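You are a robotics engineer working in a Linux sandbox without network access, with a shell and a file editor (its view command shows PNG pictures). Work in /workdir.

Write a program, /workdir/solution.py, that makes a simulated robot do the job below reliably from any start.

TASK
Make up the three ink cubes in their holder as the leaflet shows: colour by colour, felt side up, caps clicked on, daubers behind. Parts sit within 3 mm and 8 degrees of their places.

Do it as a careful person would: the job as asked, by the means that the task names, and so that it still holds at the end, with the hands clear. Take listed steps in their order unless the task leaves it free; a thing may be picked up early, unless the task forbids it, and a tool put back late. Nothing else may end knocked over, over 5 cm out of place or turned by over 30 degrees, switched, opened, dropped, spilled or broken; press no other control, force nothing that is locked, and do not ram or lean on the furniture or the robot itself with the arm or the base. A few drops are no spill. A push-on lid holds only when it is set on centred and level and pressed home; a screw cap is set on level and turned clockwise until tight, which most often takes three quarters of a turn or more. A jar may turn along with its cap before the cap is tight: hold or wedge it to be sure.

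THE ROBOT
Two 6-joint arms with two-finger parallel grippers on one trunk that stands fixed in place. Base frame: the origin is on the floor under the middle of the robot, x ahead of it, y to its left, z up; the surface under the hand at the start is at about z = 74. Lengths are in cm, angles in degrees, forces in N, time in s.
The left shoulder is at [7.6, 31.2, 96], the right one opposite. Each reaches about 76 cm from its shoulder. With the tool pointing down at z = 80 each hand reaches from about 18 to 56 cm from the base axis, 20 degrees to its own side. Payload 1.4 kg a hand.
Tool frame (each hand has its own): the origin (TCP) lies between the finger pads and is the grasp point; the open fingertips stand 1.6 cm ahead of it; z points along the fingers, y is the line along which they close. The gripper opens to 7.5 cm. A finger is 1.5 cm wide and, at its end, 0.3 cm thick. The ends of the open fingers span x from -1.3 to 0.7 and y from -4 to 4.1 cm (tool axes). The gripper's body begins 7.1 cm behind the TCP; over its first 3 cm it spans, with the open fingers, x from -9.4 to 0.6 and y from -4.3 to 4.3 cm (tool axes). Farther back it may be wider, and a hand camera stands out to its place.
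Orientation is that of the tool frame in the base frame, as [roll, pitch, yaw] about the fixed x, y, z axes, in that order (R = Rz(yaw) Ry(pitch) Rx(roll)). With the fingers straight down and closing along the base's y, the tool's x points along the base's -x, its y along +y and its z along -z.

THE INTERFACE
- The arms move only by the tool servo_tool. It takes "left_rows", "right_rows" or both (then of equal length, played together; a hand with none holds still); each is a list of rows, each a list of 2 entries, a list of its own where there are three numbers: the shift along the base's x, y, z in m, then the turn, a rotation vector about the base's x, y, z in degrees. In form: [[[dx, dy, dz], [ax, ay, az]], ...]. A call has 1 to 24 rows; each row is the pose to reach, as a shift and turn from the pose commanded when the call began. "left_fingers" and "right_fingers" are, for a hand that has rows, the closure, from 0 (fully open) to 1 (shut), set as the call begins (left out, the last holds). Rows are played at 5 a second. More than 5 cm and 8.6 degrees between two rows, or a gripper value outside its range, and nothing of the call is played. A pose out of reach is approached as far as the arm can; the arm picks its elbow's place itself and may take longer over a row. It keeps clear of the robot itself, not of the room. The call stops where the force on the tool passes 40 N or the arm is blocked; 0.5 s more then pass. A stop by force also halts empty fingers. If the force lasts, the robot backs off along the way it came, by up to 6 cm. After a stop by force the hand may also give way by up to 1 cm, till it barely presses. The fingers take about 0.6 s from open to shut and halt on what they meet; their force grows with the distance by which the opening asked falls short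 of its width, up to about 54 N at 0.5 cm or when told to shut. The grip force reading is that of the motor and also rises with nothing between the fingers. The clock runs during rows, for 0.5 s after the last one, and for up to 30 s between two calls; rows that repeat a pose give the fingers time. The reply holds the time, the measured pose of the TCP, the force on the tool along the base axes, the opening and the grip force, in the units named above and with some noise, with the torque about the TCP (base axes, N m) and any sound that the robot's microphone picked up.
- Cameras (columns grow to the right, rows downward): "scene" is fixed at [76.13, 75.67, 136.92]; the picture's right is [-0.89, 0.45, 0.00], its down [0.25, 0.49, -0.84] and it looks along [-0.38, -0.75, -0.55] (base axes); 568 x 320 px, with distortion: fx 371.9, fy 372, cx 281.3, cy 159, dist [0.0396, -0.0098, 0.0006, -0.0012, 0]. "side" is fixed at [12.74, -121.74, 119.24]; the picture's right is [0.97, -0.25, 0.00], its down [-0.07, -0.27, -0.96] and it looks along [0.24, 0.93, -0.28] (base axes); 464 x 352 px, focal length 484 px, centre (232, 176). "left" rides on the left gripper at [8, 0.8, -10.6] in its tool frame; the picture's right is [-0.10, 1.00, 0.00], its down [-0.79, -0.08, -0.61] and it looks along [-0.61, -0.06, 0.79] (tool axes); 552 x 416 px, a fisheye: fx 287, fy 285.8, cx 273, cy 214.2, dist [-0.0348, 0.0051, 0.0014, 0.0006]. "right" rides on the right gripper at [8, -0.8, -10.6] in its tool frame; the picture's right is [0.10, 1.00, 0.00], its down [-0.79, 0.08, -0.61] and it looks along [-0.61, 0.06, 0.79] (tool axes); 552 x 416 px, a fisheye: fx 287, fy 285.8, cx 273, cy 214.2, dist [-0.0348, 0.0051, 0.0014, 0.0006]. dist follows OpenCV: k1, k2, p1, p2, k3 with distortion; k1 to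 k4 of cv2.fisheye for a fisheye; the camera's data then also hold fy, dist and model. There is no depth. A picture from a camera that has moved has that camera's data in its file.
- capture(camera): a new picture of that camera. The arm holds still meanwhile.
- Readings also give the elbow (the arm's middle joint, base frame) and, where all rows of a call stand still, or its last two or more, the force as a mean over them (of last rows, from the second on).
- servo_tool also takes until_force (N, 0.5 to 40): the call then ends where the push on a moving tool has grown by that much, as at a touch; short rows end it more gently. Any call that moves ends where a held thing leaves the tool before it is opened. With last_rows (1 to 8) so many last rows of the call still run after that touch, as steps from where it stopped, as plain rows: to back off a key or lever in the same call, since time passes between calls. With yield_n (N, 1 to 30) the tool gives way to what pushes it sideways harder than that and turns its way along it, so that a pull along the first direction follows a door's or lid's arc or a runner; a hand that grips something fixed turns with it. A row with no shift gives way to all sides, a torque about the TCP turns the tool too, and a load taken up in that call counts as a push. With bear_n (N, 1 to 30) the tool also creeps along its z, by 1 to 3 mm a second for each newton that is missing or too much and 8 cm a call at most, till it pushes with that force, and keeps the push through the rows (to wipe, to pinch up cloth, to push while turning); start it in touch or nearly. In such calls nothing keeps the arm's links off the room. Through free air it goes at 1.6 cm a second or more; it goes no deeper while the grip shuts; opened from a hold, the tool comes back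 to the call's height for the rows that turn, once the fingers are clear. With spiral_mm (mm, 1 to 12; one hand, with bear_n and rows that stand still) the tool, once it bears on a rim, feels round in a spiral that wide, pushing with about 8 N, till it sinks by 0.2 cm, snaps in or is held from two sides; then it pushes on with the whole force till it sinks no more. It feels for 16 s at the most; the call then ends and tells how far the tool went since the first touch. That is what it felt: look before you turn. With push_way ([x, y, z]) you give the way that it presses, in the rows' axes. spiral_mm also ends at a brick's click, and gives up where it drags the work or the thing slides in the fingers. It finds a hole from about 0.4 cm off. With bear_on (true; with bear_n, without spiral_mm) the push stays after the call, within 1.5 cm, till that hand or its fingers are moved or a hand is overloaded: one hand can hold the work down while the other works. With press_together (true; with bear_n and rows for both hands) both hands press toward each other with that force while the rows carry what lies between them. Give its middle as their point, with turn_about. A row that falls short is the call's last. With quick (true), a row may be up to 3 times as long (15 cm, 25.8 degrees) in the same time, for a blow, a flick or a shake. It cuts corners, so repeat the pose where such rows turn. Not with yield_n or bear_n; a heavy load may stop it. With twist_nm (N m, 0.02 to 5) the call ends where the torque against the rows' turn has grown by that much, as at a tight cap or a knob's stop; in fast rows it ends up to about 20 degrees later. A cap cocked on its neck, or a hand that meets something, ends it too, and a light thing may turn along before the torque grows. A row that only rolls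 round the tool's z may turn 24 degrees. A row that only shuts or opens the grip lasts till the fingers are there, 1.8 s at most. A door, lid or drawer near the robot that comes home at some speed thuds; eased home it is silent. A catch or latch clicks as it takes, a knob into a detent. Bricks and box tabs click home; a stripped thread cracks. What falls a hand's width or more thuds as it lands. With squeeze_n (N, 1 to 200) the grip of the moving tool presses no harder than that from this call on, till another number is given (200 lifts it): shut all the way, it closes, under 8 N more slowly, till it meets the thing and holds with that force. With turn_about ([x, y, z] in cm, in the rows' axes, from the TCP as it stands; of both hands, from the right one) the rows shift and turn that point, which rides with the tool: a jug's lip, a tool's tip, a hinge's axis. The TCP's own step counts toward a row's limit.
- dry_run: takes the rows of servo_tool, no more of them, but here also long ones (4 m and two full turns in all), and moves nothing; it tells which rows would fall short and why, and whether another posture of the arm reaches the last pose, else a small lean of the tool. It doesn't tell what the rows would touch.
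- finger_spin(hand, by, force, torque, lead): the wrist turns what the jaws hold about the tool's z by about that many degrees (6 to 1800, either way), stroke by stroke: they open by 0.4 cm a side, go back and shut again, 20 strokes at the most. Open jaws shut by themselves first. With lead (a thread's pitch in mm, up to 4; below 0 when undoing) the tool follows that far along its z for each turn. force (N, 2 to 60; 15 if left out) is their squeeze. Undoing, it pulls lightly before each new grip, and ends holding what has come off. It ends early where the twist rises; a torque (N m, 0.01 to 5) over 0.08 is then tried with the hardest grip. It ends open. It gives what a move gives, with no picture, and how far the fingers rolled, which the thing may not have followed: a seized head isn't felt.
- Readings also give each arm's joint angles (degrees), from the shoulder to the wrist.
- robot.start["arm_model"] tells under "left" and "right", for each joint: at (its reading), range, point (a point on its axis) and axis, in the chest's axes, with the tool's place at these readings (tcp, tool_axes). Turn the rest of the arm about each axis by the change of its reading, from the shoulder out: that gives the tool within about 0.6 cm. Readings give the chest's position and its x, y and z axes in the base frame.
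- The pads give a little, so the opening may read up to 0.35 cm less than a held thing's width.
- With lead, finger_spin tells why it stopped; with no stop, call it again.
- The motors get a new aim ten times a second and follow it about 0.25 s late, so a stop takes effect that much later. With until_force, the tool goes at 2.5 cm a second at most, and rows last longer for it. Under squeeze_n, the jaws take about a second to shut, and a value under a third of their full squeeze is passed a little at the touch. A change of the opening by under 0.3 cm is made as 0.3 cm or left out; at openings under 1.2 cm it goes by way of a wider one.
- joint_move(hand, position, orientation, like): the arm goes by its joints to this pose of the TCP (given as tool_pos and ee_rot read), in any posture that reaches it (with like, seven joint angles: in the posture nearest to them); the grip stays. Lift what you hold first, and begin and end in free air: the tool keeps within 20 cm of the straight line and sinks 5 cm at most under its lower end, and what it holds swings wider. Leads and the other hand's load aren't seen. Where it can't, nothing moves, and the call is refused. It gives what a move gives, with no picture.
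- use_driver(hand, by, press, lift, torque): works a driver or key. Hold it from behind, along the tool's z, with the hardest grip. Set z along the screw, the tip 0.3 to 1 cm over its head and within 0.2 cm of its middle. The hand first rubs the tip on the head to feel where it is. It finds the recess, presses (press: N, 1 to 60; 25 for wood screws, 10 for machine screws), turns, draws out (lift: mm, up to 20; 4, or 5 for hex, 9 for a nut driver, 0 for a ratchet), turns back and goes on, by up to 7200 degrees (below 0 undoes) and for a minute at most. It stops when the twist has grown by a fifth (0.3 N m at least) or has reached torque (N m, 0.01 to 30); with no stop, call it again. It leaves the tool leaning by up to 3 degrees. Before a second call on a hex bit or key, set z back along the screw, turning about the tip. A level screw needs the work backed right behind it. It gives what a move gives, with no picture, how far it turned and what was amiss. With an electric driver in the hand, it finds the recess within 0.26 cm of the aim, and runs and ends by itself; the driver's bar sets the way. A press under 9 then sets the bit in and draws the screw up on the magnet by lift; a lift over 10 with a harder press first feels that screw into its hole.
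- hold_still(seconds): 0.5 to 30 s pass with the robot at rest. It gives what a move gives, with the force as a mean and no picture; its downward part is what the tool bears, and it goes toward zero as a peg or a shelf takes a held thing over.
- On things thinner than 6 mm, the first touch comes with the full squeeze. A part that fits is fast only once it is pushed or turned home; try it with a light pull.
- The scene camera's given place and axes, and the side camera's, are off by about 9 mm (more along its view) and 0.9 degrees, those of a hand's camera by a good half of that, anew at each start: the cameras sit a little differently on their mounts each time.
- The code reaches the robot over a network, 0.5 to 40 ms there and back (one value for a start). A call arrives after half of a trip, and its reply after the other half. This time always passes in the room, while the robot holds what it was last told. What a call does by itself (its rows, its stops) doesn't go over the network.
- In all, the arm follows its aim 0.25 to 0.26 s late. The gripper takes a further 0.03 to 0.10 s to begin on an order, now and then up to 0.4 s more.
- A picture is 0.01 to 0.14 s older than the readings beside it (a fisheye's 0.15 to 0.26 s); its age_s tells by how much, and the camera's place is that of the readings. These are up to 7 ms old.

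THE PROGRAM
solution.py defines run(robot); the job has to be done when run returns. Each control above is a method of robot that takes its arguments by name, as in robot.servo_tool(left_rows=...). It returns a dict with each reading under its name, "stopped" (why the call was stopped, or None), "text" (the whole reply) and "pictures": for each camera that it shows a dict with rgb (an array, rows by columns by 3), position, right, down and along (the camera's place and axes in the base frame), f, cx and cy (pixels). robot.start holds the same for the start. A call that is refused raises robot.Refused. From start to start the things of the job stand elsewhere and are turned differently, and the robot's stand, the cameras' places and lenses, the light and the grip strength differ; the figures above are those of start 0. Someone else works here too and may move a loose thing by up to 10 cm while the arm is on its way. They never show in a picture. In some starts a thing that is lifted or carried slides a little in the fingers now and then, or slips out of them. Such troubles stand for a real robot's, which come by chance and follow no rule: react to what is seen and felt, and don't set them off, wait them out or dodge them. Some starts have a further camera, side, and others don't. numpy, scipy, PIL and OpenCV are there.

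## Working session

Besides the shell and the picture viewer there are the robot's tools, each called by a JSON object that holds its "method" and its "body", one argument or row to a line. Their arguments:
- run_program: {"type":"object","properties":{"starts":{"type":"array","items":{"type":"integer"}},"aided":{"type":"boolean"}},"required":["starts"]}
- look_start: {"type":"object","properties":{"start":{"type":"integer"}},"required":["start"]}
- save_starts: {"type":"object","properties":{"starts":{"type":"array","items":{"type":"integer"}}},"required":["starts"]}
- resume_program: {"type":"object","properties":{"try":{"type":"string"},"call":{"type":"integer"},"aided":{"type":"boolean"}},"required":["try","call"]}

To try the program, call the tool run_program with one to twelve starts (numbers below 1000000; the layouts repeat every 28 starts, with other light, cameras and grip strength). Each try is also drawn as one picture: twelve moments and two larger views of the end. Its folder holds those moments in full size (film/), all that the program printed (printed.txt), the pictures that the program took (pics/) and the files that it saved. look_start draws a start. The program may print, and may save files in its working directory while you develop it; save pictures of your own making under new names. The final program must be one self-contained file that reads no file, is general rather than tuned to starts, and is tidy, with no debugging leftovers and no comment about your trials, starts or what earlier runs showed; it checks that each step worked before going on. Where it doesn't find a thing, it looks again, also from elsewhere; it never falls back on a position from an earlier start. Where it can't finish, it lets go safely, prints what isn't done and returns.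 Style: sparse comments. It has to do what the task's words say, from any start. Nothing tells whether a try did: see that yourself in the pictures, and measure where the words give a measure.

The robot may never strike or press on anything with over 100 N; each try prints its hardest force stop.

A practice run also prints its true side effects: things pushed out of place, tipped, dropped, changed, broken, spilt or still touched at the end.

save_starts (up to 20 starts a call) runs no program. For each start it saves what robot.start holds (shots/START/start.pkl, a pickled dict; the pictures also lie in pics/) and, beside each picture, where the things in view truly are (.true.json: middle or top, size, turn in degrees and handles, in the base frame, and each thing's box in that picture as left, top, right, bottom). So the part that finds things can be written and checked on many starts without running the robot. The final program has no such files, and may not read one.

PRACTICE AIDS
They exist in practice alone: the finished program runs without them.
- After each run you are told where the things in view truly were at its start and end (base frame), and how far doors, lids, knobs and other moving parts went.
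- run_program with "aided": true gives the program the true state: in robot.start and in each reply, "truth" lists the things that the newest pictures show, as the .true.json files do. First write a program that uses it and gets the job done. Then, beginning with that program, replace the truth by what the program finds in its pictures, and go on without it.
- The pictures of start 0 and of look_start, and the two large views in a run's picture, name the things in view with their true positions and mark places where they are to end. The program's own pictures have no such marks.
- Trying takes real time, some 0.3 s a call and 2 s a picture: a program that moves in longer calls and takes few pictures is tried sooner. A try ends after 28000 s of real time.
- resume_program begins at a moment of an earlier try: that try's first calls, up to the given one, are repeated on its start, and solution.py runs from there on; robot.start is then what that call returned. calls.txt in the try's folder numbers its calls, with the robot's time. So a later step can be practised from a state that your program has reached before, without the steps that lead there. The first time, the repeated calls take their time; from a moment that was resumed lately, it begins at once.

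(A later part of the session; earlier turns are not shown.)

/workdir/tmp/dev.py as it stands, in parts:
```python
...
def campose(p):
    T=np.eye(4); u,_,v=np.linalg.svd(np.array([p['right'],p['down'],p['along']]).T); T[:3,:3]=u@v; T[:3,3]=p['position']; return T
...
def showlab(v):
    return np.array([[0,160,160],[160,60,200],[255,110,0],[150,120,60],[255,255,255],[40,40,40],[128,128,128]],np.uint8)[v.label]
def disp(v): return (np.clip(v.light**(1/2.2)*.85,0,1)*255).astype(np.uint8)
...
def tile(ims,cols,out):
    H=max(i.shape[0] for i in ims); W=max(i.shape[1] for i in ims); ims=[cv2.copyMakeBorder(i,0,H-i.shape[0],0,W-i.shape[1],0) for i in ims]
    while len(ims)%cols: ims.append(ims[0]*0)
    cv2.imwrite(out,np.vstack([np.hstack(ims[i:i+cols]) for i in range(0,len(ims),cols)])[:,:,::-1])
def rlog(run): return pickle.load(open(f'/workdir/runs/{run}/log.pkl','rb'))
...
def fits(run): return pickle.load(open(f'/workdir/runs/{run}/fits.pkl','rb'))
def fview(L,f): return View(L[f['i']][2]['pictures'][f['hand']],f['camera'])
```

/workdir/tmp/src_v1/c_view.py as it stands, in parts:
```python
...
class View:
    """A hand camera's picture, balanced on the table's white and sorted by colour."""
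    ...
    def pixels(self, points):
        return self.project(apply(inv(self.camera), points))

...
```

{"method": "run_program", "body": {
  "starts": [9,14,15,16,17,18,19,20],
  "aided": true
}}

```text
start 9: the program ran to its end; ended at 767 s after 433 calls; force stops 0; side effects: none; picture: runs/022_start9/film.png
truly, at the start (base frame, cm): orange cube base middle [51.9, -40.3, 75.0], turned 144.0 degrees; orange felt insert middle [62.0, -18.5, 74.7], turned -47.0 degrees; orange ink dauber middle [52.7, 25.4, 76.4], turned 173.0 degrees; purple cube base middle [24.9, 20.5, 75.0], turned 0.0 degrees; purple felt insert middle [57.9, 5.1, 74.7], turned 84.0 degrees; purple ink dauber middle [31.8, -18.4, 76.4], turned -85.0 degrees; teal cube base middle [40.9, 13.2, 75.0], turned 50.0 degrees; teal felt insert middle [31.2, -4.8, 74.7], turned 24.0 degrees; teal ink dauber middle [53.4, -20.9, 76.4], turned -68.0 degrees; orange cube cap middle [48.2, 31.6, 74.8], turned -93.0 degrees; purple cube cap middle [45.7, -22.6, 74.8], turned -86.0 degrees; teal cube cap middle [58.4, 30.9, 74.8], turned 75.0 degrees
truly, at the end (base frame, cm): orange cube base middle [46.8, 7.5, 76.3], turned 180.0 degrees; orange felt insert middle [46.8, 7.4, 77.4], turned -90.0 degrees; orange ink dauber middle [52.6, 7.5, 77.7], turned 172.0 degrees; purple cube base middle [46.8, 0.0, 76.3], turned 0.0 degrees; purple felt insert middle [46.8, 0.0, 77.4], turned 90.0 degrees; purple ink dauber middle [52.6, -0.1, 77.7], turned -40.0 degrees; teal cube base middle [46.8, -7.6, 76.3], turned 90.0 degrees; teal felt insert middle [46.8, -7.6, 77.4], turned 0.0 degrees; teal ink dauber middle [52.5, -7.6, 77.7], turned -83.0 degrees; orange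 cube cap middle [46.8, 7.5, 77.7], turned -90.0 degrees; purple cube cap middle [46.8, 0.0, 77.7], turned -90.0 degrees; teal cube cap middle [46.8, -7.6, 77.7], turned 90.0 degrees
purple base: it is not where it was
calls 434 pics 102 cpu 23

start 14: the program ran to its end; ended at 808 s after 455 calls; force stops 0; side effects: none; picture: runs/022_start14/film.png
truly, at the start (base frame, cm): orange cube base middle [30.3, -27.3, 75.0], turned 36.0 degrees; orange felt insert middle [50.6, -31.7, 74.7], turned 27.0 degrees; orange ink dauber middle [42.0, 16.0, 76.4], turned -88.0 degrees; purple cube base middle [32.5, -11.3, 75.0], turned 164.0 degrees; purple felt insert middle [60.2, 27.1, 74.7], turned 170.0 degrees; purple ink dauber middle [31.0, -20.0, 76.4], turned -48.0 degrees; teal cube base middle [29.1, 15.4, 75.0], turned 60.0 degrees; teal felt insert middle [61.0, -12.3, 74.7], turned 39.0 degrees; teal ink dauber middle [52.4, -25.7, 76.4], turned -74.0 degrees; orange cube cap middle [50.8, 23.6, 74.8], turned -90.0 degrees; purple cube cap middle [43.1, -25.4, 74.8], turned -77.0 degrees; teal cube cap middle [53.5, 16.2, 74.8], turned -104.0 degrees
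truly, at the end (base frame, cm): orange cube base middle [46.8, 2.5, 76.3], turned 0.0 degrees; orange felt insert middle [46.8, 2.4, 77.4], turned 0.0 degrees; orange ink dauber middle [52.6, 2.4, 77.7], turned -88.0 degrees; purple cube base middle [46.8, -5.0, 76.3], turned 90.0 degrees; purple felt insert middle [46.7, -4.9, 77.4], turned -180.0 degrees; purple ink dauber middle [52.6, -5.0, 77.7], turned -78.0 degrees; teal cube base middle [46.8, -12.5, 76.3], turned 0.0 degrees; teal felt insert middle [46.8, -12.5, 77.4], turned 0.0 degrees; teal ink dauber middle [52.6, -12.6, 77.7], turned -74.0 degrees; orange cube cap middle [46.8, 2.5, 77.7], turned -90.0 degrees; purple cube cap middle [46.8, -5.0, 77.7], turned -90.0 degrees; teal cube cap middle [46.8, -12.5, 77.7], turned 90.0 degrees
calls 456 pics 104 cpu 24

start 15: the program ran to its end; ended at 815 s after 462 calls; force stops 0; side effects: none; picture: runs/022_start15/film.png
truly, at the start (base frame, cm): orange cube base middle [44.0, -39.6, 75.0], turned 32.0 degrees; orange felt insert middle [40.3, -8.6, 74.7], turned -107.0 degrees; orange ink dauber middle [50.7, 21.8, 76.4], turned -91.0 degrees; purple cube base middle [57.5, 3.3, 75.0], turned 104.0 degrees; purple felt insert middle [56.8, 23.5, 74.7], turned -64.0 degrees; purple ink dauber middle [37.8, -26.8, 76.4], turned -53.0 degrees; teal cube base middle [39.9, 15.9, 75.0], turned -173.0 degrees; teal felt insert middle [62.7, 11.5, 74.7], turned -9.0 degrees; teal ink dauber middle [50.7, -23.0, 76.4], turned -122.0 degrees; orange cube cap middle [41.3, 31.3, 74.8], turned -104.0 degrees; purple cube cap middle [54.3, -17.3, 74.8], turned -79.0 degrees; teal cube cap middle [56.4, 16.8, 74.8], turned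 -85.0 degrees
truly, at the end (base frame, cm): orange cube base middle [46.8, 7.5, 76.3], turned 0.0 degrees; orange felt insert middle [46.8, 7.5, 77.4], turned -90.0 degrees; orange ink dauber middle [52.6, 7.5, 77.7], turned -77.0 degrees; purple cube base middle [46.8, -0.1, 76.3], turned 90.0 degrees; purple felt insert middle [46.7, 0.0, 77.4], turned -90.0 degrees; purple ink dauber middle [52.6, -0.1, 77.7], turned -38.0 degrees; teal cube base middle [46.8, -7.6, 76.3], turned 180.0 degrees; teal felt insert middle [46.7, -7.6, 77.4], turned 0.0 degrees; teal ink dauber middle [52.6, -7.6, 77.7], turned -137.0 degrees; orange cube cap middle [46.8, 7.5, 77.7], turned -90.0 degrees; purple cube cap middle [46.8, -0.1, 77.7], turned -90.0 degrees; teal cube cap middle [46.8, -7.6, 77.7], turned -90.0 degrees
purple felt: it is not where it was
purple felt: the grip has to be planned anew
calls 463 pics 110 cpu 25

start 16: the program ran to its end; ended at 761 s after 435 calls; force stops 0; side effects: none; picture: runs/022_start16/film.png
truly, at the start (base frame, cm): orange cube base middle [59.9, -56.0, 75.0], turned -134.0 degrees; orange felt insert middle [50.1, -37.3, 74.7], turned -73.0 degrees; orange ink dauber middle [58.8, 1.9, 76.4], turned -97.0 degrees; purple cube base middle [34.9, -4.0, 75.0], turned 12.0 degrees; purple felt insert middle [62.0, -12.0, 74.7], turned -13.0 degrees; purple ink dauber middle [44.6, -39.8, 76.4], turned -13.0 degrees; teal cube base middle [36.2, 10.4, 75.0], turned -156.0 degrees; teal felt insert middle [58.7, -20.0, 74.7], turned -71.0 degrees; teal ink dauber middle [65.1, -21.2, 76.4], turned -103.0 degrees; orange cube cap middle [51.5, 15.5, 74.8], turned -112.0 degrees; purple cube cap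 middle [37.7, -31.4, 74.8], turned -104.0 degrees; teal cube cap middle [62.1, 12.0, 74.8], turned -51.0 degrees
truly, at the end (base frame, cm): orange cube base middle [46.8, -7.6, 76.3], turned -90.0 degrees; orange felt insert middle [46.8, -7.6, 77.4], turned -90.0 degrees; orange ink dauber middle [52.6, -7.5, 77.7], turned -98.0 degrees; purple cube base middle [46.8, -15.0, 76.3], turned 0.0 degrees; purple felt insert middle [46.8, -14.9, 77.4], turned 0.0 degrees; purple ink dauber middle [52.6, -15.0, 77.7], turned 2.0 degrees; teal cube base middle [46.8, -22.5, 76.3], turned 180.0 degrees; teal felt insert middle [46.8, -22.5, 77.4], turned -90.0 degrees; teal ink dauber middle [52.6, -22.5, 77.7], turned -118.0 degrees; orange cube cap middle [46.8, -7.6, 77.7], turned -90.0 degrees; purple cube cap middle [46.8, -15.0, 77.7], turned -90.0 degrees; teal cube cap middle [46.8, -22.5, 77.7], turned -90.0 degrees
calls 436 pics 106 cpu 24

start 17: the program ran to its end; ended at 767 s after 437 calls; force stops 0; side effects: none; picture: runs/022_start17/film.png
truly, at the start (base frame, cm): orange cube base middle [59.4, -26.5, 75.0], turned 78.0 degrees; orange felt insert middle [58.3, 1.4, 74.7], turned 122.0 degrees; orange ink dauber middle [49.1, 23.0, 76.4], turned -110.0 degrees; purple cube base middle [39.3, -3.2, 75.0], turned 65.0 degrees; purple felt insert middle [35.7, 8.5, 74.7], turned -180.0 degrees; purple ink dauber middle [37.8, -36.7, 76.4], turned -22.0 degrees; teal cube base middle [57.3, 36.4, 75.0], turned 161.0 degrees; teal felt insert middle [45.5, -33.7, 74.7], turned 123.0 degrees; teal ink dauber middle [53.5, -20.8, 76.4], turned -104.0 degrees; orange cube cap middle [39.7, 16.9, 74.8], turned -68.0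 degrees; purple cube cap middle [42.2, -19.4, 74.8], turned -122.0 degrees; teal cube cap middle [68.4, 18.3, 74.8], turned -65.0 degrees
truly, at the end (base frame, cm): orange cube base middle [46.8, 2.5, 76.3], turned 90.0 degrees; orange felt insert middle [46.8, 2.4, 77.4], turned 90.0 degrees; orange ink dauber middle [52.6, 2.5, 77.7], turned -110.0 degrees; purple cube base middle [46.7, -5.0, 76.3], turned 90.0 degrees; purple felt insert middle [46.8, -5.0, 77.4], turned 90.0 degrees; purple ink dauber middle [52.5, -5.1, 77.7], turned -8.0 degrees; teal cube base middle [46.8, -12.5, 76.3], turned 90.0 degrees; teal felt insert middle [46.9, -12.5, 77.4], turned 90.0 degrees; teal ink dauber middle [52.6, -12.6, 77.7], turned -119.0 degrees; orange cube cap middle [46.8, 2.5, 77.7], turned -90.0 degrees; purple cube cap middle [46.7, -5.0, 77.7], turned 180.0 degrees; teal cube cap middle [46.8, -12.5, 77.7], turned 180.0 degrees
calls 438 pics 108 cpu 26

start 18: the program ran to its end; ended at 944 s after 528 calls; force stops 0; side effects: none; picture: runs/022_start18/film.png
truly, at the start (base frame, cm): orange cube base middle [63.6, -15.5, 75.0], turned -26.0 degrees; orange felt insert middle [53.5, -32.2, 74.7], turned 14.0 degrees; orange ink dauber middle [61.4, 16.6, 76.4], turned -55.0 degrees; purple cube base middle [55.5, 13.0, 75.0], turned -120.0 degrees; purple felt insert middle [35.1, 10.5, 74.7], turned 53.0 degrees; purple ink dauber middle [34.0, -33.0, 76.4], turned 104.0 degrees; teal cube base middle [57.3, 30.0, 75.0], turned 92.0 degrees; teal felt insert middle [41.1, -1.1, 74.7], turned -116.0 degrees; teal ink dauber middle [59.1, -7.2, 76.4], turned -78.0 degrees; orange cube cap middle [41.8, 14.5, 74.8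], turned 96.0 degrees; purple cube cap middle [48.4, -23.1, 74.8], turned -76.0 degrees; teal cube cap middle [67.2, 9.9, 74.8], turned -73.0 degrees
truly, at the end (base frame, cm): orange cube base middle [46.8, 2.5, 76.3], turned 90.0 degrees; orange felt insert middle [46.8, 2.5, 77.4], turned 0.0 degrees; orange ink dauber middle [52.6, 2.5, 77.7], turned -40.0 degrees; purple cube base middle [46.8, -5.0, 76.3], turned -90.0 degrees; purple felt insert middle [46.9, -4.9, 77.4], turned 0.0 degrees; purple ink dauber middle [52.6, -5.0, 77.7], turned 104.0 degrees; teal cube base middle [46.8, -12.5, 76.3], turned 0.0 degrees; teal felt insert middle [46.8, -12.5, 77.4], turned -90.0 degrees; teal ink dauber middle [52.6, -12.5, 77.7], turned -108.0 degrees; orange cube cap middle [46.8, 2.5, 77.7], turned 90.0 degrees; purple cube cap middle [46.8, -5.0, 77.7], turned -90.0 degrees; teal cube cap middle [46.8, -12.5, 77.7], turned -90.0 degrees
calls 529 pics 118 cpu 27

start 19: the program ran to its end; ended at 812 s after 461 calls; force stops 0; side effects: none; picture: runs/022_start19/film.png
truly, at the start (base frame, cm): orange cube base middle [48.5, -41.4, 75.0], turned 12.0 degrees; orange felt insert middle [63.5, -18.9, 74.7], turned -78.0 degrees; orange ink dauber middle [58.0, 14.1, 76.4], turned -104.0 degrees; purple cube base middle [41.1, 33.9, 75.0], turned 129.0 degrees; purple felt insert middle [57.1, -10.8, 74.7], turned 142.0 degrees; purple ink dauber middle [38.3, -26.1, 76.4], turned -162.0 degrees; teal cube base middle [62.1, 5.9, 75.0], turned 64.0 degrees; teal felt insert middle [33.8, 4.0, 74.7], turned -96.0 degrees; teal ink dauber middle [57.5, -18.0, 76.4], turned -75.0 degrees; orange cube cap middle [49.3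, 24.9, 74.8], turned -177.0 degrees; purple cube cap middle [49.0, -15.5, 74.8], turned -97.0 degrees; teal cube cap middle [59.9, 22.6, 74.8], turned -115.0 degrees
truly, at the end (base frame, cm): orange cube base middle [46.8, 7.4, 76.3], turned 0.0 degrees; orange felt insert middle [46.8, 7.5, 77.4], turned -90.0 degrees; orange ink dauber middle [52.6, 7.5, 77.7], turned -89.0 degrees; purple cube base middle [46.8, -0.1, 76.3], turned 90.0 degrees; purple felt insert middle [46.8, 0.0, 77.4], turned 180.0 degrees; purple ink dauber middle [52.6, 0.0, 77.7], turned -147.0 degrees; teal cube base middle [46.8, -7.6, 76.3], turned 0.0 degrees; teal felt insert middle [46.7, -7.6, 77.4], turned -180.0 degrees; teal ink dauber middle [52.6, -7.5, 77.7], turned -90.0 degrees; orange cube cap middle [46.8, 7.4, 77.7], turned -180.0 degrees; purple cube cap middle [46.8, -0.1, 77.7], turned 180.0 degrees; teal cube cap middle [46.8, -7.6, 77.7], turned -90.0 degrees
orange base: it is not where it was
purple felt: the grip has to be planned anew
calls 462 pics 112 cpu 25

start 20: the program ran to its end; ended at 1048 s after 587 calls; force stops 0; side effects: none; picture: runs/022_start20/film.png
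truly, at the start (base frame, cm): orange cube base middle [54.3, -37.9, 75.0], turned 35.0 degrees; orange felt insert middle [72.5, -38.0, 74.7], turned -141.0 degrees; orange ink dauber middle [45.9, 19.9, 76.4], turned -119.0 degrees; purple cube base middle [46.1, 34.7, 75.0], turned 106.0 degrees; purple felt insert middle [42.7, -8.4, 74.7], turned 157.0 degrees; purple ink dauber middle [36.7, -21.2, 76.4], turned -126.0 degrees; teal cube base middle [50.5, 14.7, 75.0], turned -5.0 degrees; teal felt insert middle [36.5, -35.5, 74.7], turned -32.0 degrees; teal ink dauber middle [59.7, -15.3, 76.4], turned -62.0 degrees; orange cube cap middle [37.9, 14.8, 74.8], turned -152.0 degrees; purple cube cap middle [46.7, -17.3, 74.8], turned -69.0 degrees; teal cube cap middle [55.7, 35.4, 74.8], turned 141.0 degrees
truly, at the end (base frame, cm): orange cube base middle [51.8, 7.5, 76.3], turned 180.0 degrees; orange felt insert middle [51.8, 7.5, 77.4], turned 0.0 degrees; orange ink dauber middle [57.6, 7.5, 77.7], turned -118.0 degrees; purple cube base middle [51.8, -0.1, 76.3], turned 90.0 degrees; purple felt insert middle [51.8, 0.0, 77.4], turned -180.0 degrees; purple ink dauber middle [57.6, 0.0, 77.7], turned -80.0 degrees; teal cube base middle [51.8, -7.5, 76.3], turned 0.0 degrees; teal felt insert middle [51.8, -7.4, 77.4], turned 0.0 degrees; teal ink dauber middle [57.6, -7.6, 77.7], turned -62.0 degrees; orange cube cap middle [51.8, 7.5, 77.7], turned -90.0 degrees; purple cube cap middle [51.8, -0.1, 77.7], turned -90.0 degrees; teal cube cap middle [51.8, -7.5, 77.7], turned -90.0 degrees
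calls 588 pics 127 cpu 26
```

{"method": "run_program", "body": {
  "starts": [21,22,23,24,25,26,27,0],
  "aided": true
}}

```text
start 21: the program ran to its end; ended at 1376 s after 751 calls; force stops 0; side effects: none; picture: runs/023_start21/film.png
truly, at the start (base frame, cm): orange cube base middle [76.4, -28.7, 75.0], turned 116.0 degrees; orange felt insert middle [24.1, -22.4, 74.7], turned 150.0 degrees; orange ink dauber middle [52.9, 10.4, 76.4], turned -101.0 degrees; purple cube base middle [39.2, 0.7, 75.0], turned 75.0 degrees; purple felt insert middle [39.5, 19.0, 74.7], turned 18.0 degrees; purple ink dauber middle [41.9, -36.1, 76.4], turned -128.0 degrees; teal cube base middle [61.4, 29.0, 75.0], turned -172.0 degrees; teal felt insert middle [59.4, 1.7, 74.7], turned -167.0 degrees; teal ink dauber middle [65.2, -17.0, 76.4], turned -116.0 degrees; orange cube cap middle [33.5, 16.9, 74.8], turned 61.0 degrees; purple cube cap middle [42.6, -25.0, 74.8], turned -100.0 degrees; teal cube cap middle [58.5, 11.0, 74.8], turned -30.0 degrees
truly, at the end (base frame, cm): orange cube base middle [46.8, 2.5, 76.3], turned 180.0 degrees; orange felt insert middle [46.8, 2.5, 77.4], turned -90.0 degrees; orange ink dauber middle [52.9, 10.4, 76.4], turned -101.0 degrees; purple cube base middle [46.8, -5.0, 76.3], turned 90.0 degrees; purple felt insert middle [46.9, -4.9, 77.4], turned 0.0 degrees; purple ink dauber middle [52.2, -1.0, 77.1], turned -172.0 degrees; teal cube base middle [46.8, -12.5, 76.3], turned 0.0 degrees; teal felt insert middle [46.9, -12.5, 77.4], turned 180.0 degrees; teal ink dauber middle [52.6, -12.5, 77.7], turned -132.0 degrees; orange cube cap middle [46.8, 2.5, 77.7], turned 90.0 degrees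; purple cube cap middle [46.8, -5.0, 77.7], turned -90.0 degrees; teal cube cap middle [46.8, -12.5, 77.7], turned -90.0 degrees
purple dauber: stopped in row 8 (right hand): the held thing left the tool; the commanded pose is now the measured one
purple dauber: it was not found
purple dauber: it was not found
purple dauber: it was not found
purple dauber: it was not found
purple dauber: it was not found
purple dauber: it was not found
purple dauber: it was not found
Not done: purple dauber, orange dauber
calls 752 pics 221 cpu 45

start 22: the program ran to its end; ended at 872 s after 492 calls; force stops 0; side effects: none; picture: runs/023_start22/film.png
truly, at the start (base frame, cm): orange cube base middle [47.3, -40.9, 75.0], turned -155.0 degrees; orange felt insert middle [53.6, -32.3, 74.7], turned 40.0 degrees; orange ink dauber middle [44.0, 13.6, 76.4], turned -180.0 degrees; purple cube base middle [62.2, -1.8, 75.0], turned -24.0 degrees; purple felt insert middle [59.9, 5.4, 74.7], turned -45.0 degrees; purple ink dauber middle [47.5, -32.7, 76.4], turned -123.0 degrees; teal cube base middle [27.8, -1.7, 75.0], turned -122.0 degrees; teal felt insert middle [29.4, -8.4, 74.7], turned -36.0 degrees; teal ink dauber middle [54.9, -23.0, 76.4], turned -70.0 degrees; orange cube cap middle [49.6, 17.1, 74.8], turned -125.0 degrees; purple cube cap middle [42.7, -27.0, 74.8], turned -104.0 degrees; teal cube cap middle [60.3, 13.1, 74.8], turned -153.0 degrees
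truly, at the end (base frame, cm): orange cube base middle [46.8, 2.4, 76.3], turned 180.0 degrees; orange felt insert middle [46.9, 2.4, 77.4], turned 0.0 degrees; orange ink dauber middle [52.6, 2.5, 77.7], turned -165.0 degrees; purple cube base middle [46.8, -5.0, 76.3], turned -90.0 degrees; purple felt insert middle [46.8, -4.9, 77.4], turned 0.0 degrees; purple ink dauber middle [52.6, -5.0, 77.7], turned -107.0 degrees; teal cube base middle [46.8, -12.5, 76.3], turned 180.0 degrees; teal felt insert middle [46.8, -12.5, 77.4], turned -90.0 degrees; teal ink dauber middle [52.5, -12.6, 77.7], turned -85.0 degrees; orange cube cap middle [46.8, 2.4, 77.7], turned -90.0 degrees; purple cube cap middle [46.8, -5.0, 77.7], turned -90.0 degrees; teal cube cap middle [46.8, -12.5, 77.7], turned 90.0 degrees
calls 493 pics 110 cpu 25

start 23: the program ran to its end; ended at 748 s after 421 calls; force stops 0; side effects: none; picture: runs/023_start23/film.png
truly, at the start (base frame, cm): orange cube base middle [60.1, -8.8, 75.0], turned -8.0 degrees; orange felt insert middle [38.7, -14.9, 74.7], turned 73.0 degrees; orange ink dauber middle [39.5, 18.0, 76.4], turned -95.0 degrees; purple cube base middle [60.5, 12.0, 75.0], turned -158.0 degrees; purple felt insert middle [39.9, 5.3, 74.7], turned 74.0 degrees; purple ink dauber middle [41.2, -29.3, 76.4], turned 47.0 degrees; teal cube base middle [38.9, -3.8, 75.0], turned 178.0 degrees; teal felt insert middle [56.9, -23.1, 74.7], turned -145.0 degrees; teal ink dauber middle [51.1, -22.6, 76.4], turned -82.0 degrees; orange cube cap middle [50.9, 12.3, 74.8], turned -126.0 degrees; purple cube cap middle [42.7, -21.9, 74.8], turned -58.0 degrees; teal cube cap middle [50.0, 21.1, 74.8], turned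 -100.0 degrees
truly, at the end (base frame, cm): orange cube base middle [46.8, 2.4, 76.3], turned 0.0 degrees; orange felt insert middle [46.8, 2.4, 77.4], turned 90.0 degrees; orange ink dauber middle [52.6, 2.5, 77.7], turned -80.0 degrees; purple cube base middle [46.8, -5.0, 76.3], turned 180.0 degrees; purple felt insert middle [46.8, -5.0, 77.4], turned 90.0 degrees; purple ink dauber middle [52.6, -5.1, 77.7], turned 46.0 degrees; teal cube base middle [46.8, -12.5, 76.3], turned 180.0 degrees; teal felt insert middle [46.8, -12.5, 77.4], turned -180.0 degrees; teal ink dauber middle [52.5, -12.6, 77.7], turned -97.0 degrees; orange cube cap middle [46.8, 2.4, 77.7], turned -90.0 degrees; purple cube cap middle [46.8, -5.0, 77.7], turned -90.0 degrees; teal cube cap middle [46.8, -12.5, 77.7], turned -180.0 degrees
calls 422 pics 104 cpu 24

start 24: the program ran to its end; ended at 815 s after 454 calls; force stops 0; side effects: none; picture: runs/023_start24/film.png
truly, at the start (base frame, cm): orange cube base middle [25.3, -12.6, 75.0], turned -16.0 degrees; orange felt insert middle [54.0, -31.1, 74.7], turned -154.0 degrees; orange ink dauber middle [53.1, 30.1, 76.4], turned 9.0 degrees; purple cube base middle [62.5, 9.2, 75.0], turned -83.0 degrees; purple felt insert middle [60.4, -4.3, 74.7], turned 56.0 degrees; purple ink dauber middle [37.0, -20.9, 76.4], turned 125.0 degrees; teal cube base middle [35.9, -9.3, 75.0], turned 125.0 degrees; teal felt insert middle [35.7, 10.0, 74.7], turned 96.0 degrees; teal ink dauber middle [52.0, -11.2, 76.4], turned -69.0 degrees; orange cube cap middle [39.5, 23.7, 74.8], turned -55.0 degrees; purple cube cap middle [52.5, -19.6, 74.8], turned 24.0 degrees; teal cube cap middle [64.0, 25.8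, 74.8], turned -150.0 degrees
truly, at the end (base frame, cm): orange cube base middle [46.8, 12.4, 76.3], turned 90.0 degrees; orange felt insert middle [46.8, 12.5, 77.4], turned -90.0 degrees; orange ink dauber middle [52.6, 12.5, 77.7], turned 9.0 degrees; purple cube base middle [46.8, 5.0, 76.3], turned -90.0 degrees; purple felt insert middle [46.8, 5.1, 77.4], turned 0.0 degrees; purple ink dauber middle [52.6, 5.0, 77.7], turned 140.0 degrees; teal cube base middle [46.8, -2.5, 76.3], turned 90.0 degrees; teal felt insert middle [46.7, -2.5, 77.4], turned 0.0 degrees; teal ink dauber middle [52.6, -2.5, 77.7], turned -83.0 degrees; orange cube cap middle [46.8, 12.4, 77.7], turned 0.0 degrees; purple cube cap middle [46.8, 5.0, 77.7], turned 0.0 degrees; teal cube cap middle [46.8, -2.5, 77.7], turned 180.0 degrees
calls 455 pics 104 cpu 24

start 25: the program ran to its end; ended at 880 s after 487 calls; force stops 0; side effects: none; picture: runs/023_start25/film.png
truly, at the start (base frame, cm): orange cube base middle [29.4, 4.4, 75.0], turned -152.0 degrees; orange felt insert middle [59.1, -9.0, 74.7], turned -77.0 degrees; orange ink dauber middle [46.1, 15.7, 76.4], turned -124.0 degrees; purple cube base middle [47.9, 34.9, 75.0], turned 161.0 degrees; purple felt insert middle [60.7, 0.7, 74.7], turned -168.0 degrees; purple ink dauber middle [31.4, -20.3, 76.4], turned -69.0 degrees; teal cube base middle [36.4, -4.7, 75.0], turned 177.0 degrees; teal felt insert middle [66.9, -15.9, 74.7], turned 170.0 degrees; teal ink dauber middle [49.4, -23.2, 76.4], turned -64.0 degrees; orange cube cap middle [52.3, 22.7, 74.8], turned -76.0 degrees; purple cube cap middle [39.1, -16.6, 74.8], turned 70.0 degrees; teal cube cap middle [61.8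, 18.5, 74.8], turned 97.0 degrees
truly, at the end (base frame, cm): orange cube base middle [46.8, 7.5, 76.3], turned -90.0 degrees; orange felt insert middle [46.8, 7.4, 77.4], turned -89.0 degrees; orange ink dauber middle [52.6, 7.4, 77.7], turned -109.0 degrees; purple cube base middle [46.8, 0.0, 76.3], turned 180.0 degrees; purple felt insert middle [46.8, 0.1, 77.4], turned -90.0 degrees; purple ink dauber middle [52.5, 0.0, 77.7], turned -9.0 degrees; teal cube base middle [46.8, -7.6, 76.3], turned -180.0 degrees; teal felt insert middle [46.8, -7.5, 77.4], turned -180.0 degrees; teal ink dauber middle [52.6, -7.5, 77.7], turned -79.0 degrees; orange cube cap middle [46.8, 7.5, 77.7], turned -89.0 degrees; purple cube cap middle [46.8, 0.0, 77.7], turned 90.0 degrees; teal cube cap middle [46.8, -7.6, 77.7], turned 90.0 degrees
calls 488 pics 108 cpu 23

start 26: the program ran to its end; ended at 788 s after 445 calls; force stops 0; side effects: none; picture: runs/023_start26/film.png
truly, at the start (base frame, cm): orange cube base middle [64.0, -39.8, 75.0], turned 62.0 degrees; orange felt insert middle [42.4, -30.3, 74.7], turned 170.0 degrees; orange ink dauber middle [56.8, 16.2, 76.4], turned -90.0 degrees; purple cube base middle [60.3, -18.8, 75.0], turned 14.0 degrees; purple felt insert middle [42.1, 12.0, 74.7], turned -166.0 degrees; purple ink dauber middle [51.9, -35.7, 76.4], turned -119.0 degrees; teal cube base middle [59.5, -3.4, 75.0], turned -167.0 degrees; teal felt insert middle [62.7, -32.5, 74.7], turned 172.0 degrees; teal ink dauber middle [54.9, -23.9, 76.4], turned -75.0 degrees; orange cube cap middle [47.1, 26.6, 74.8], turned -4.0 degrees; purple cube cap middle [33.0, -22.4, 74.8], turned -79.0 degrees; teal cube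 cap middle [53.9, 22.5, 74.8], turned -99.0 degrees
truly, at the end (base frame, cm): orange cube base middle [46.8, 2.5, 76.3], turned 90.0 degrees; orange felt insert middle [46.8, 2.4, 77.4], turned 180.0 degrees; orange ink dauber middle [52.6, 2.5, 77.7], turned -90.0 degrees; purple cube base middle [46.8, -5.0, 76.3], turned 0.0 degrees; purple felt insert middle [46.8, -4.9, 77.4], turned 180.0 degrees; purple ink dauber middle [52.5, -5.1, 77.7], turned -119.0 degrees; teal cube base middle [46.8, -12.5, 76.3], turned 180.0 degrees; teal felt insert middle [46.8, -12.5, 77.4], turned 180.0 degrees; teal ink dauber middle [52.6, -12.5, 77.7], turned -75.0 degrees; orange cube cap middle [46.8, 2.5, 77.7], turned 0.0 degrees; purple cube cap middle [46.8, -5.0, 77.7], turned -90.0 degrees; teal cube cap middle [46.8, -12.5, 77.7], turned 90.0 degrees
calls 446 pics 104 cpu 23

start 27: the program ran to its end; ended at 853 s after 483 calls; force stops 0; side effects: none; picture: runs/023_start27/film.png
truly, at the start (base frame, cm): orange cube base middle [74.4, -37.1, 75.0], turned 43.0 degrees; orange felt insert middle [36.0, -35.2, 74.7], turned -89.0 degrees; orange ink dauber middle [55.5, 12.4, 76.4], turned 32.0 degrees; purple cube base middle [57.5, -10.0, 75.0], turned 2.0 degrees; purple felt insert middle [56.2, 29.3, 74.7], turned 121.0 degrees; purple ink dauber middle [52.2, -35.3, 76.4], turned -80.0 degrees; teal cube base middle [30.9, 12.7, 75.0], turned -48.0 degrees; teal felt insert middle [37.8, -43.5, 74.7], turned -80.0 degrees; teal ink dauber middle [63.8, -18.7, 76.4], turned -5.0 degrees; orange cube cap middle [51.3, 19.9, 74.8], turned -94.0 degrees; purple cube cap middle [51.1, -27.8, 74.8], turned 177.0 degrees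; teal cube cap middle [62.2, 12.9, 74.8], turned 144.0 degrees
truly, at the end (base frame, cm): orange cube base middle [46.7, -2.5, 76.3], turned 0.0 degrees; orange felt insert middle [46.7, -2.5, 77.4], turned -90.0 degrees; orange ink dauber middle [52.6, -2.5, 77.7], turned 31.0 degrees; purple cube base middle [46.8, -10.0, 76.3], turned 0.0 degrees; purple felt insert middle [46.8, -10.0, 77.4], turned 90.0 degrees; purple ink dauber middle [52.5, -10.1, 77.7], turned -80.0 degrees; teal cube base middle [46.8, -17.5, 76.3], turned 180.0 degrees; teal felt insert middle [46.9, -17.5, 77.4], turned -90.0 degrees; teal ink dauber middle [52.6, -17.5, 77.7], turned -23.0 degrees; orange cube cap middle [46.7, -2.5, 77.7], turned -90.0 degrees; purple cube cap middle [46.8, -10.0, 77.7], turned -180.0 degrees; teal cube cap middle [46.8, -17.5, 77.7], turned 90.0 degrees
teal base: the grip has to be planned anew
calls 484 pics 113 cpu 27

start 0: the program ran to its end; ended at 923 s after 507 calls; force stops 0; side effects: none; picture: runs/023_start0/film.png
truly, at the start (base frame, cm): orange cube base middle [42.3, -41.5, 75.0], turned 44.0 degrees; orange felt insert middle [57.5, -22.2, 74.7], turned 8.0 degrees; orange ink dauber middle [49.3, 17.0, 76.4], turned -2.0 degrees; purple cube base middle [35.8, 19.8, 75.0], turned -6.0 degrees; purple felt insert middle [45.5, 26.5, 74.7], turned 116.0 degrees; purple ink dauber middle [54.3, -27.4, 76.4], turned -81.0 degrees; teal cube base middle [53.1, 30.2, 75.0], turned 111.0 degrees; teal felt insert middle [39.7, 6.7, 74.7], turned -32.0 degrees; teal ink dauber middle [58.4, -9.1, 76.4], turned 4.0 degrees; orange cube cap middle [42.1, 14.6, 74.8], turned -79.0 degrees; purple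 cube cap middle [33.5, -18.5, 74.8], turned -119.0 degrees; teal cube cap middle [57.3, 17.1, 74.8], turned -111.0 degrees
truly, at the end (base frame, cm): orange cube base middle [46.8, 2.5, 76.3], turned 90.0 degrees; orange felt insert middle [46.7, 2.5, 77.4], turned -1.0 degrees; orange ink dauber middle [52.6, 2.5, 77.7], turned 13.0 degrees; purple cube base middle [46.8, -5.0, 76.3], turned 0.0 degrees; purple felt insert middle [46.7, -5.0, 77.4], turned 90.0 degrees; purple ink dauber middle [52.5, -5.1, 77.7], turned -82.0 degrees; teal cube base middle [46.8, -12.5, 76.3], turned -90.0 degrees; teal felt insert middle [46.8, -12.6, 77.4], turned 179.0 degrees; teal ink dauber middle [52.6, -12.6, 77.7], turned -12.0 degrees; orange cube cap middle [46.8, 2.5, 77.7], turned -90.0 degrees; purple cube cap middle [46.8, -5.0, 77.7], turned 180.0 degrees; teal cube cap middle [46.8, -12.5, 77.7], turned 179.0 degrees
teal base: stopped in row 6 (left hand): the held thing left the tool; the commanded pose is now the measured one
teal base: it is not where it was
calls 508 pics 114 cpu 25
```

View /workdir/runs/023_start21/film.png

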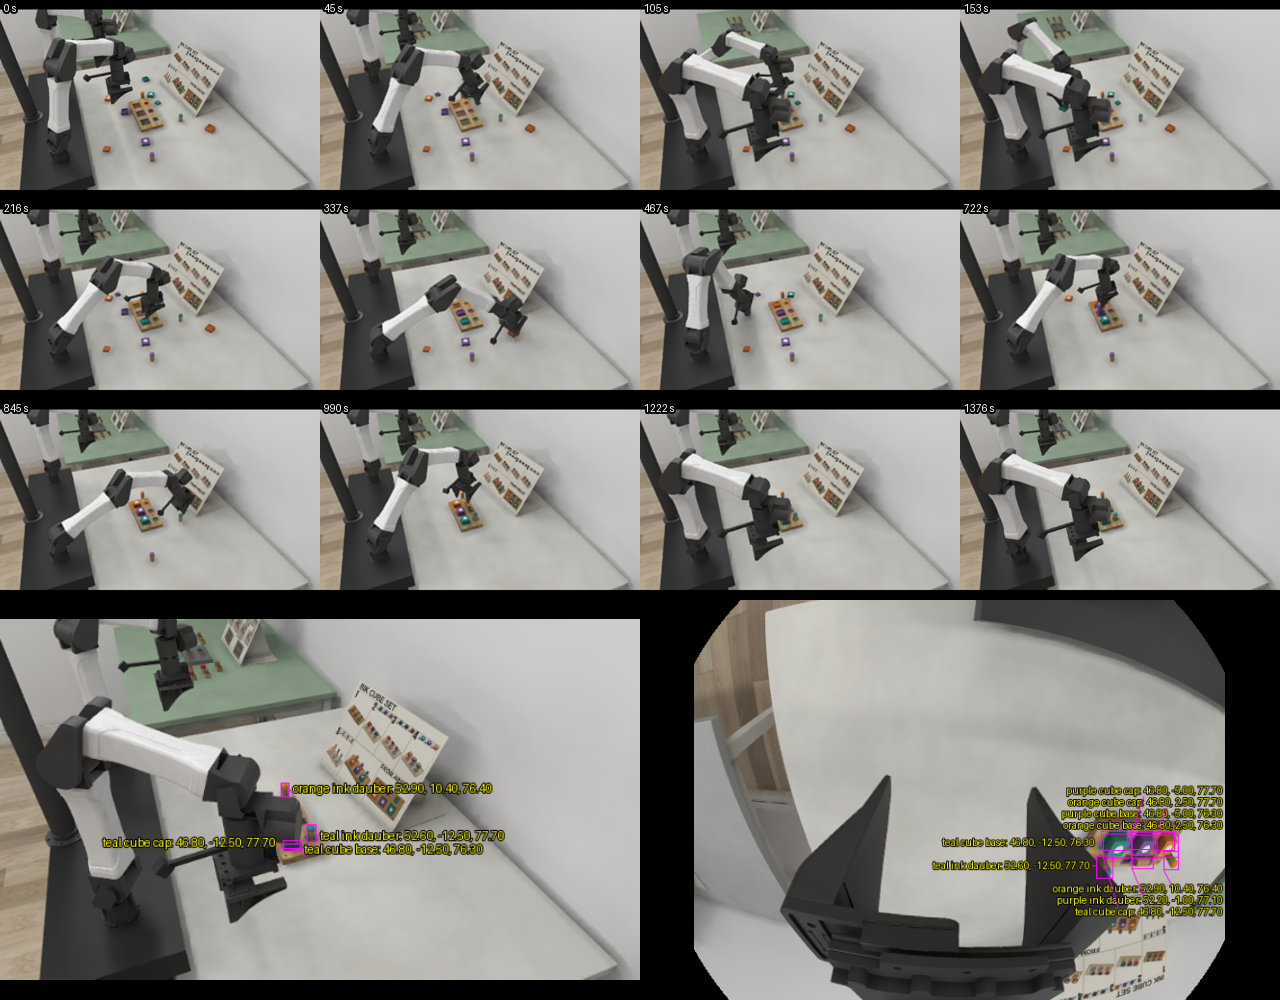

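```bash
cd /workdir/tmp && for r in 023_start21 023_start0; do grep -B6 -A12 -m1 'left the tool' ../runs/$r/trace.txt | grep -v ' gap ' | cut -c1-200; done; grep -c SLID ../runs/0{19,20,22,23}_start*/trace.txt | grep -v ':0'; grep -h SLID ../runs/0{19,20,22,23}_start*/trace.txt | cut -c1-170
```

```text
. 511    gripped [ 0.07  0.03  0.04  0.25 -0.25  0.11] [ 0.05  0.06  0.08  0.15 -0.26  0.28]
. 513    held 50 50 [ 0.05 -0.01  0.02  0.24 -0.10  0.02] | slid 50 50 [ 0.05 -0.01  0.02  0.33 -0.14  0.02]  w 2.12
  513   seat right heading -0 margin 29 tip 2.66
  517   !! stopped in row 8 (right hand): the held thing left the tool; the commanded pose is now the measured one []
  517   TROUBLE stopped in row 8 (right hand): the held thing left the tool; the commanded pose is now the measured one
.  68    sight 68 69 [-0.04  0.00  0.01  0.14 -0.03 -0.08] z 73.85
.  70    gripped [ 0.07 -0.01  0.05  0.15 -0.10  0.02] [ 0.07 -0.08  0.06 -0.05 -0.01  0.02]
.  72    held 68 69 [ 0.13 -0.02  0.01 -0.05  0.32 -0.03] | slid 68 69 [ 0.11 -0.02  0.02 -0.10  1.26 -0.09]  w 3.93
   72   set down left [30.00  0.00 74.00]
   73   !! stopped in row 6 (left hand): the held thing left the tool; the commanded pose is now the measured one []
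   73   TROUBLE stopped in row 6 (left hand): the held thing left the tool; the commanded pose is now the measured one
   78    noted teal base [53.49 30.04 74.00] was None 0.29
   78   pick left [53.41 30.02 76.64] heading 18 pitch 5 open 5.8 cost 1.1
.  81    sight 59 59 [ 0.02 -0.00 -0.18  0.10  0.04  3.16] z 73.82
.  83    sight 84 84 [-0.05 -0.04 -0.03  0.17  0.17 -0.16] z 73.79
../runs/019_start7/trace.txt:3
../runs/019_start8/trace.txt:1
../runs/020_start13/trace.txt:1
../runs/020_start8/trace.txt:1
../runs/022_start16/trace.txt:1
../runs/022_start20/trace.txt:3
../runs/022_start9/trace.txt:1
../runs/023_start0/trace.txt:1
../runs/023_start21/trace.txt:2
../runs/023_start24/trace.txt:1
../runs/023_start25/trace.txt:1
../runs/023_start26/trace.txt:1
../runs/023_start27/trace.txt:1
   84    held 14 66 [-0.01  0.01 -0.01 -0.06 -0.02  0.03] | slid 64 66 [ 0.02  0.00 -0.34 -0.01 -1.22  0.13] SLID w 3.91
  315    held 29 43 [ 0.01 -0.02 -0.17 -0.01 -0.06 -0.34] | slid 34 34 [ 0.07 -0.00  0.34 -0.15  0.39 -0.00] SLID w 2.7
  459    held 38 82 [ 0.02 -0.01  0.03 -0.04 -0.01  0.01] | slid 82 82 [ 0.03 -0.01 -0.22 -0.19 -1.96  0.17] SLID w 3.95
. 123    held 68 77 [-0.02  0.01 -0.08 -0.17  0.10  0.38] | slid 66 66 [-0.05 -0.01 -0.06 -0.34  0.22  0.01] SLID w 3.93
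  343    held 54 79 [-0.04 -0.01 -0.18 -0.09  0.01  0.11] | slid 78 80 [ 0.09 -0.00 -0.34 -0.19 -3.27  0.20] SLID w 3.95
  101    held 41 76 [-0.06  0.00 -0.15  0.10 -0.03 -0.08] | slid 52 65 [-0.03  0.01 -0.20 -0.07  0.04  0.34] SLID w 3.9
  263    held 66 79 [-0.03 -0.01 -0.15 -0.02 -0.21 -0.00] | slid 78 80 [ 0.06 -0.01 -0.25 -0.27 -2.13 -0.11] SLID w 3.95
  184    held 32 72 [ 0.01  0.03 -0.01 -0.06  0.01  0.14] | slid 55 84 [-0.47  0.14  0.35  0.43  1.81  0.22] SLID w 3.92
  200    held 49 85 [ 0.01  0.00  0.01 -0.03  0.00  0.13] | slid 69 85 [ 0.39 -0.13 -0.49 -0.49  0.23 -0.18] SLID w 3.92
  408    held 15 81 [-0.01 -0.00 -0.01 -0.03 -0.01 -0.02] | slid 77 81 [ 0.09 -0.00 -0.32 -0.12 -4.29  0.03] SLID w 3.94
  420    held 33 45 [ 0.01  0.00 -0.00 -0.06 -0.05 -0.00] | slid 40 45 [-0.04  0.00  0.10 -0.26 -1.68 -0.03] SLID w 2.14
  130    held 18 66 [-0.06 -0.06 -0.05  0.14 -0.05 -0.03] | slid 57 60 [ 0.07  0.00 -0.42 -0.12 -2.96 -0.21] SLID w 3.89
  125    held 55 65 [ 0.02  0.01 -0.02  0.00  0.09  0.05] | slid 62 65 [-0.08 -0.00  0.06  0.21  2.81  0.35] SLID w 3.95
  213    held 28 77 [ 0.03  0.03  0.01 -0.10 -0.02  0.07] | slid 64 76 [-0.03  0.01 -0.15 -0.22  0.01 -0.18] SLID w 3.91
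  109    held 25 81 [ 0.15  0.00  0.02 -0.07  0.12  0.30] | slid 54 56 [ 0.15 -0.00  0.57 -0.07  0.07  0.06] SLID w 3.92
  130    held 42 82 [-0.08  0.04 -0.06 -0.05 -0.06 -0.02] | slid 69 84 [ 0.03  0.01 -0.32  0.06  0.10  0.10] SLID w 3.93
  135    held 15 78 [ 0.01  0.02  0.00 -0.12 -0.00  0.10] | slid 71 73 [ 0.03 -0.01 -0.49 -0.23 -0.55 -0.31] SLID w 3.92
   83    held 11 58 [ 0.03 -0.02  0.02 -0.05 -0.02  0.02] | slid 58 63 [ 0.09 -0.02 -0.37 -0.48 -1.33  0.38] SLID w 3.9
```

```bash
cd /workdir/tmp && cat > pics.py <<'E'
# pics.py RUN i j k [lab]: crops round a world point (or the holder), raw pictures
from dev import *
run=sys.argv[1]; P=np.array(eval(sys.argv[2]),float); L=rlog(run); ims=[]; half=70; z=2.6
caps=[i for i,l in enumerate(L) if l[0]=='capture' and i>=int(sys.argv[3])][:int(sys.argv[4])]
for i in caps:
    pic=list(L[i][2]['pictures'].values())[0]; v=View(pic,campose(pic)); c=v.pixels(P)
    M=np.array([[-z,0,(c[0]+half)*z],[0,-z,(c[1]+half)*z]],float)
    for src in (disp(v),showlab(v))[:1+('lab' in sys.argv)]:
        im=cv2.warpAffine(src,M,(int(2*half*z),)*2,flags=cv2.INTER_CUBIC); cv2.putText(im,str(i),(5,25),0,.8,(255,255,0),2); ims.append(im)
tile(ims,int(sys.argv[5]),'a.png')
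E
python pics.py 023_start21 "(51,-3,77)" 517 3 3 lab
```

```text
(no output)
```

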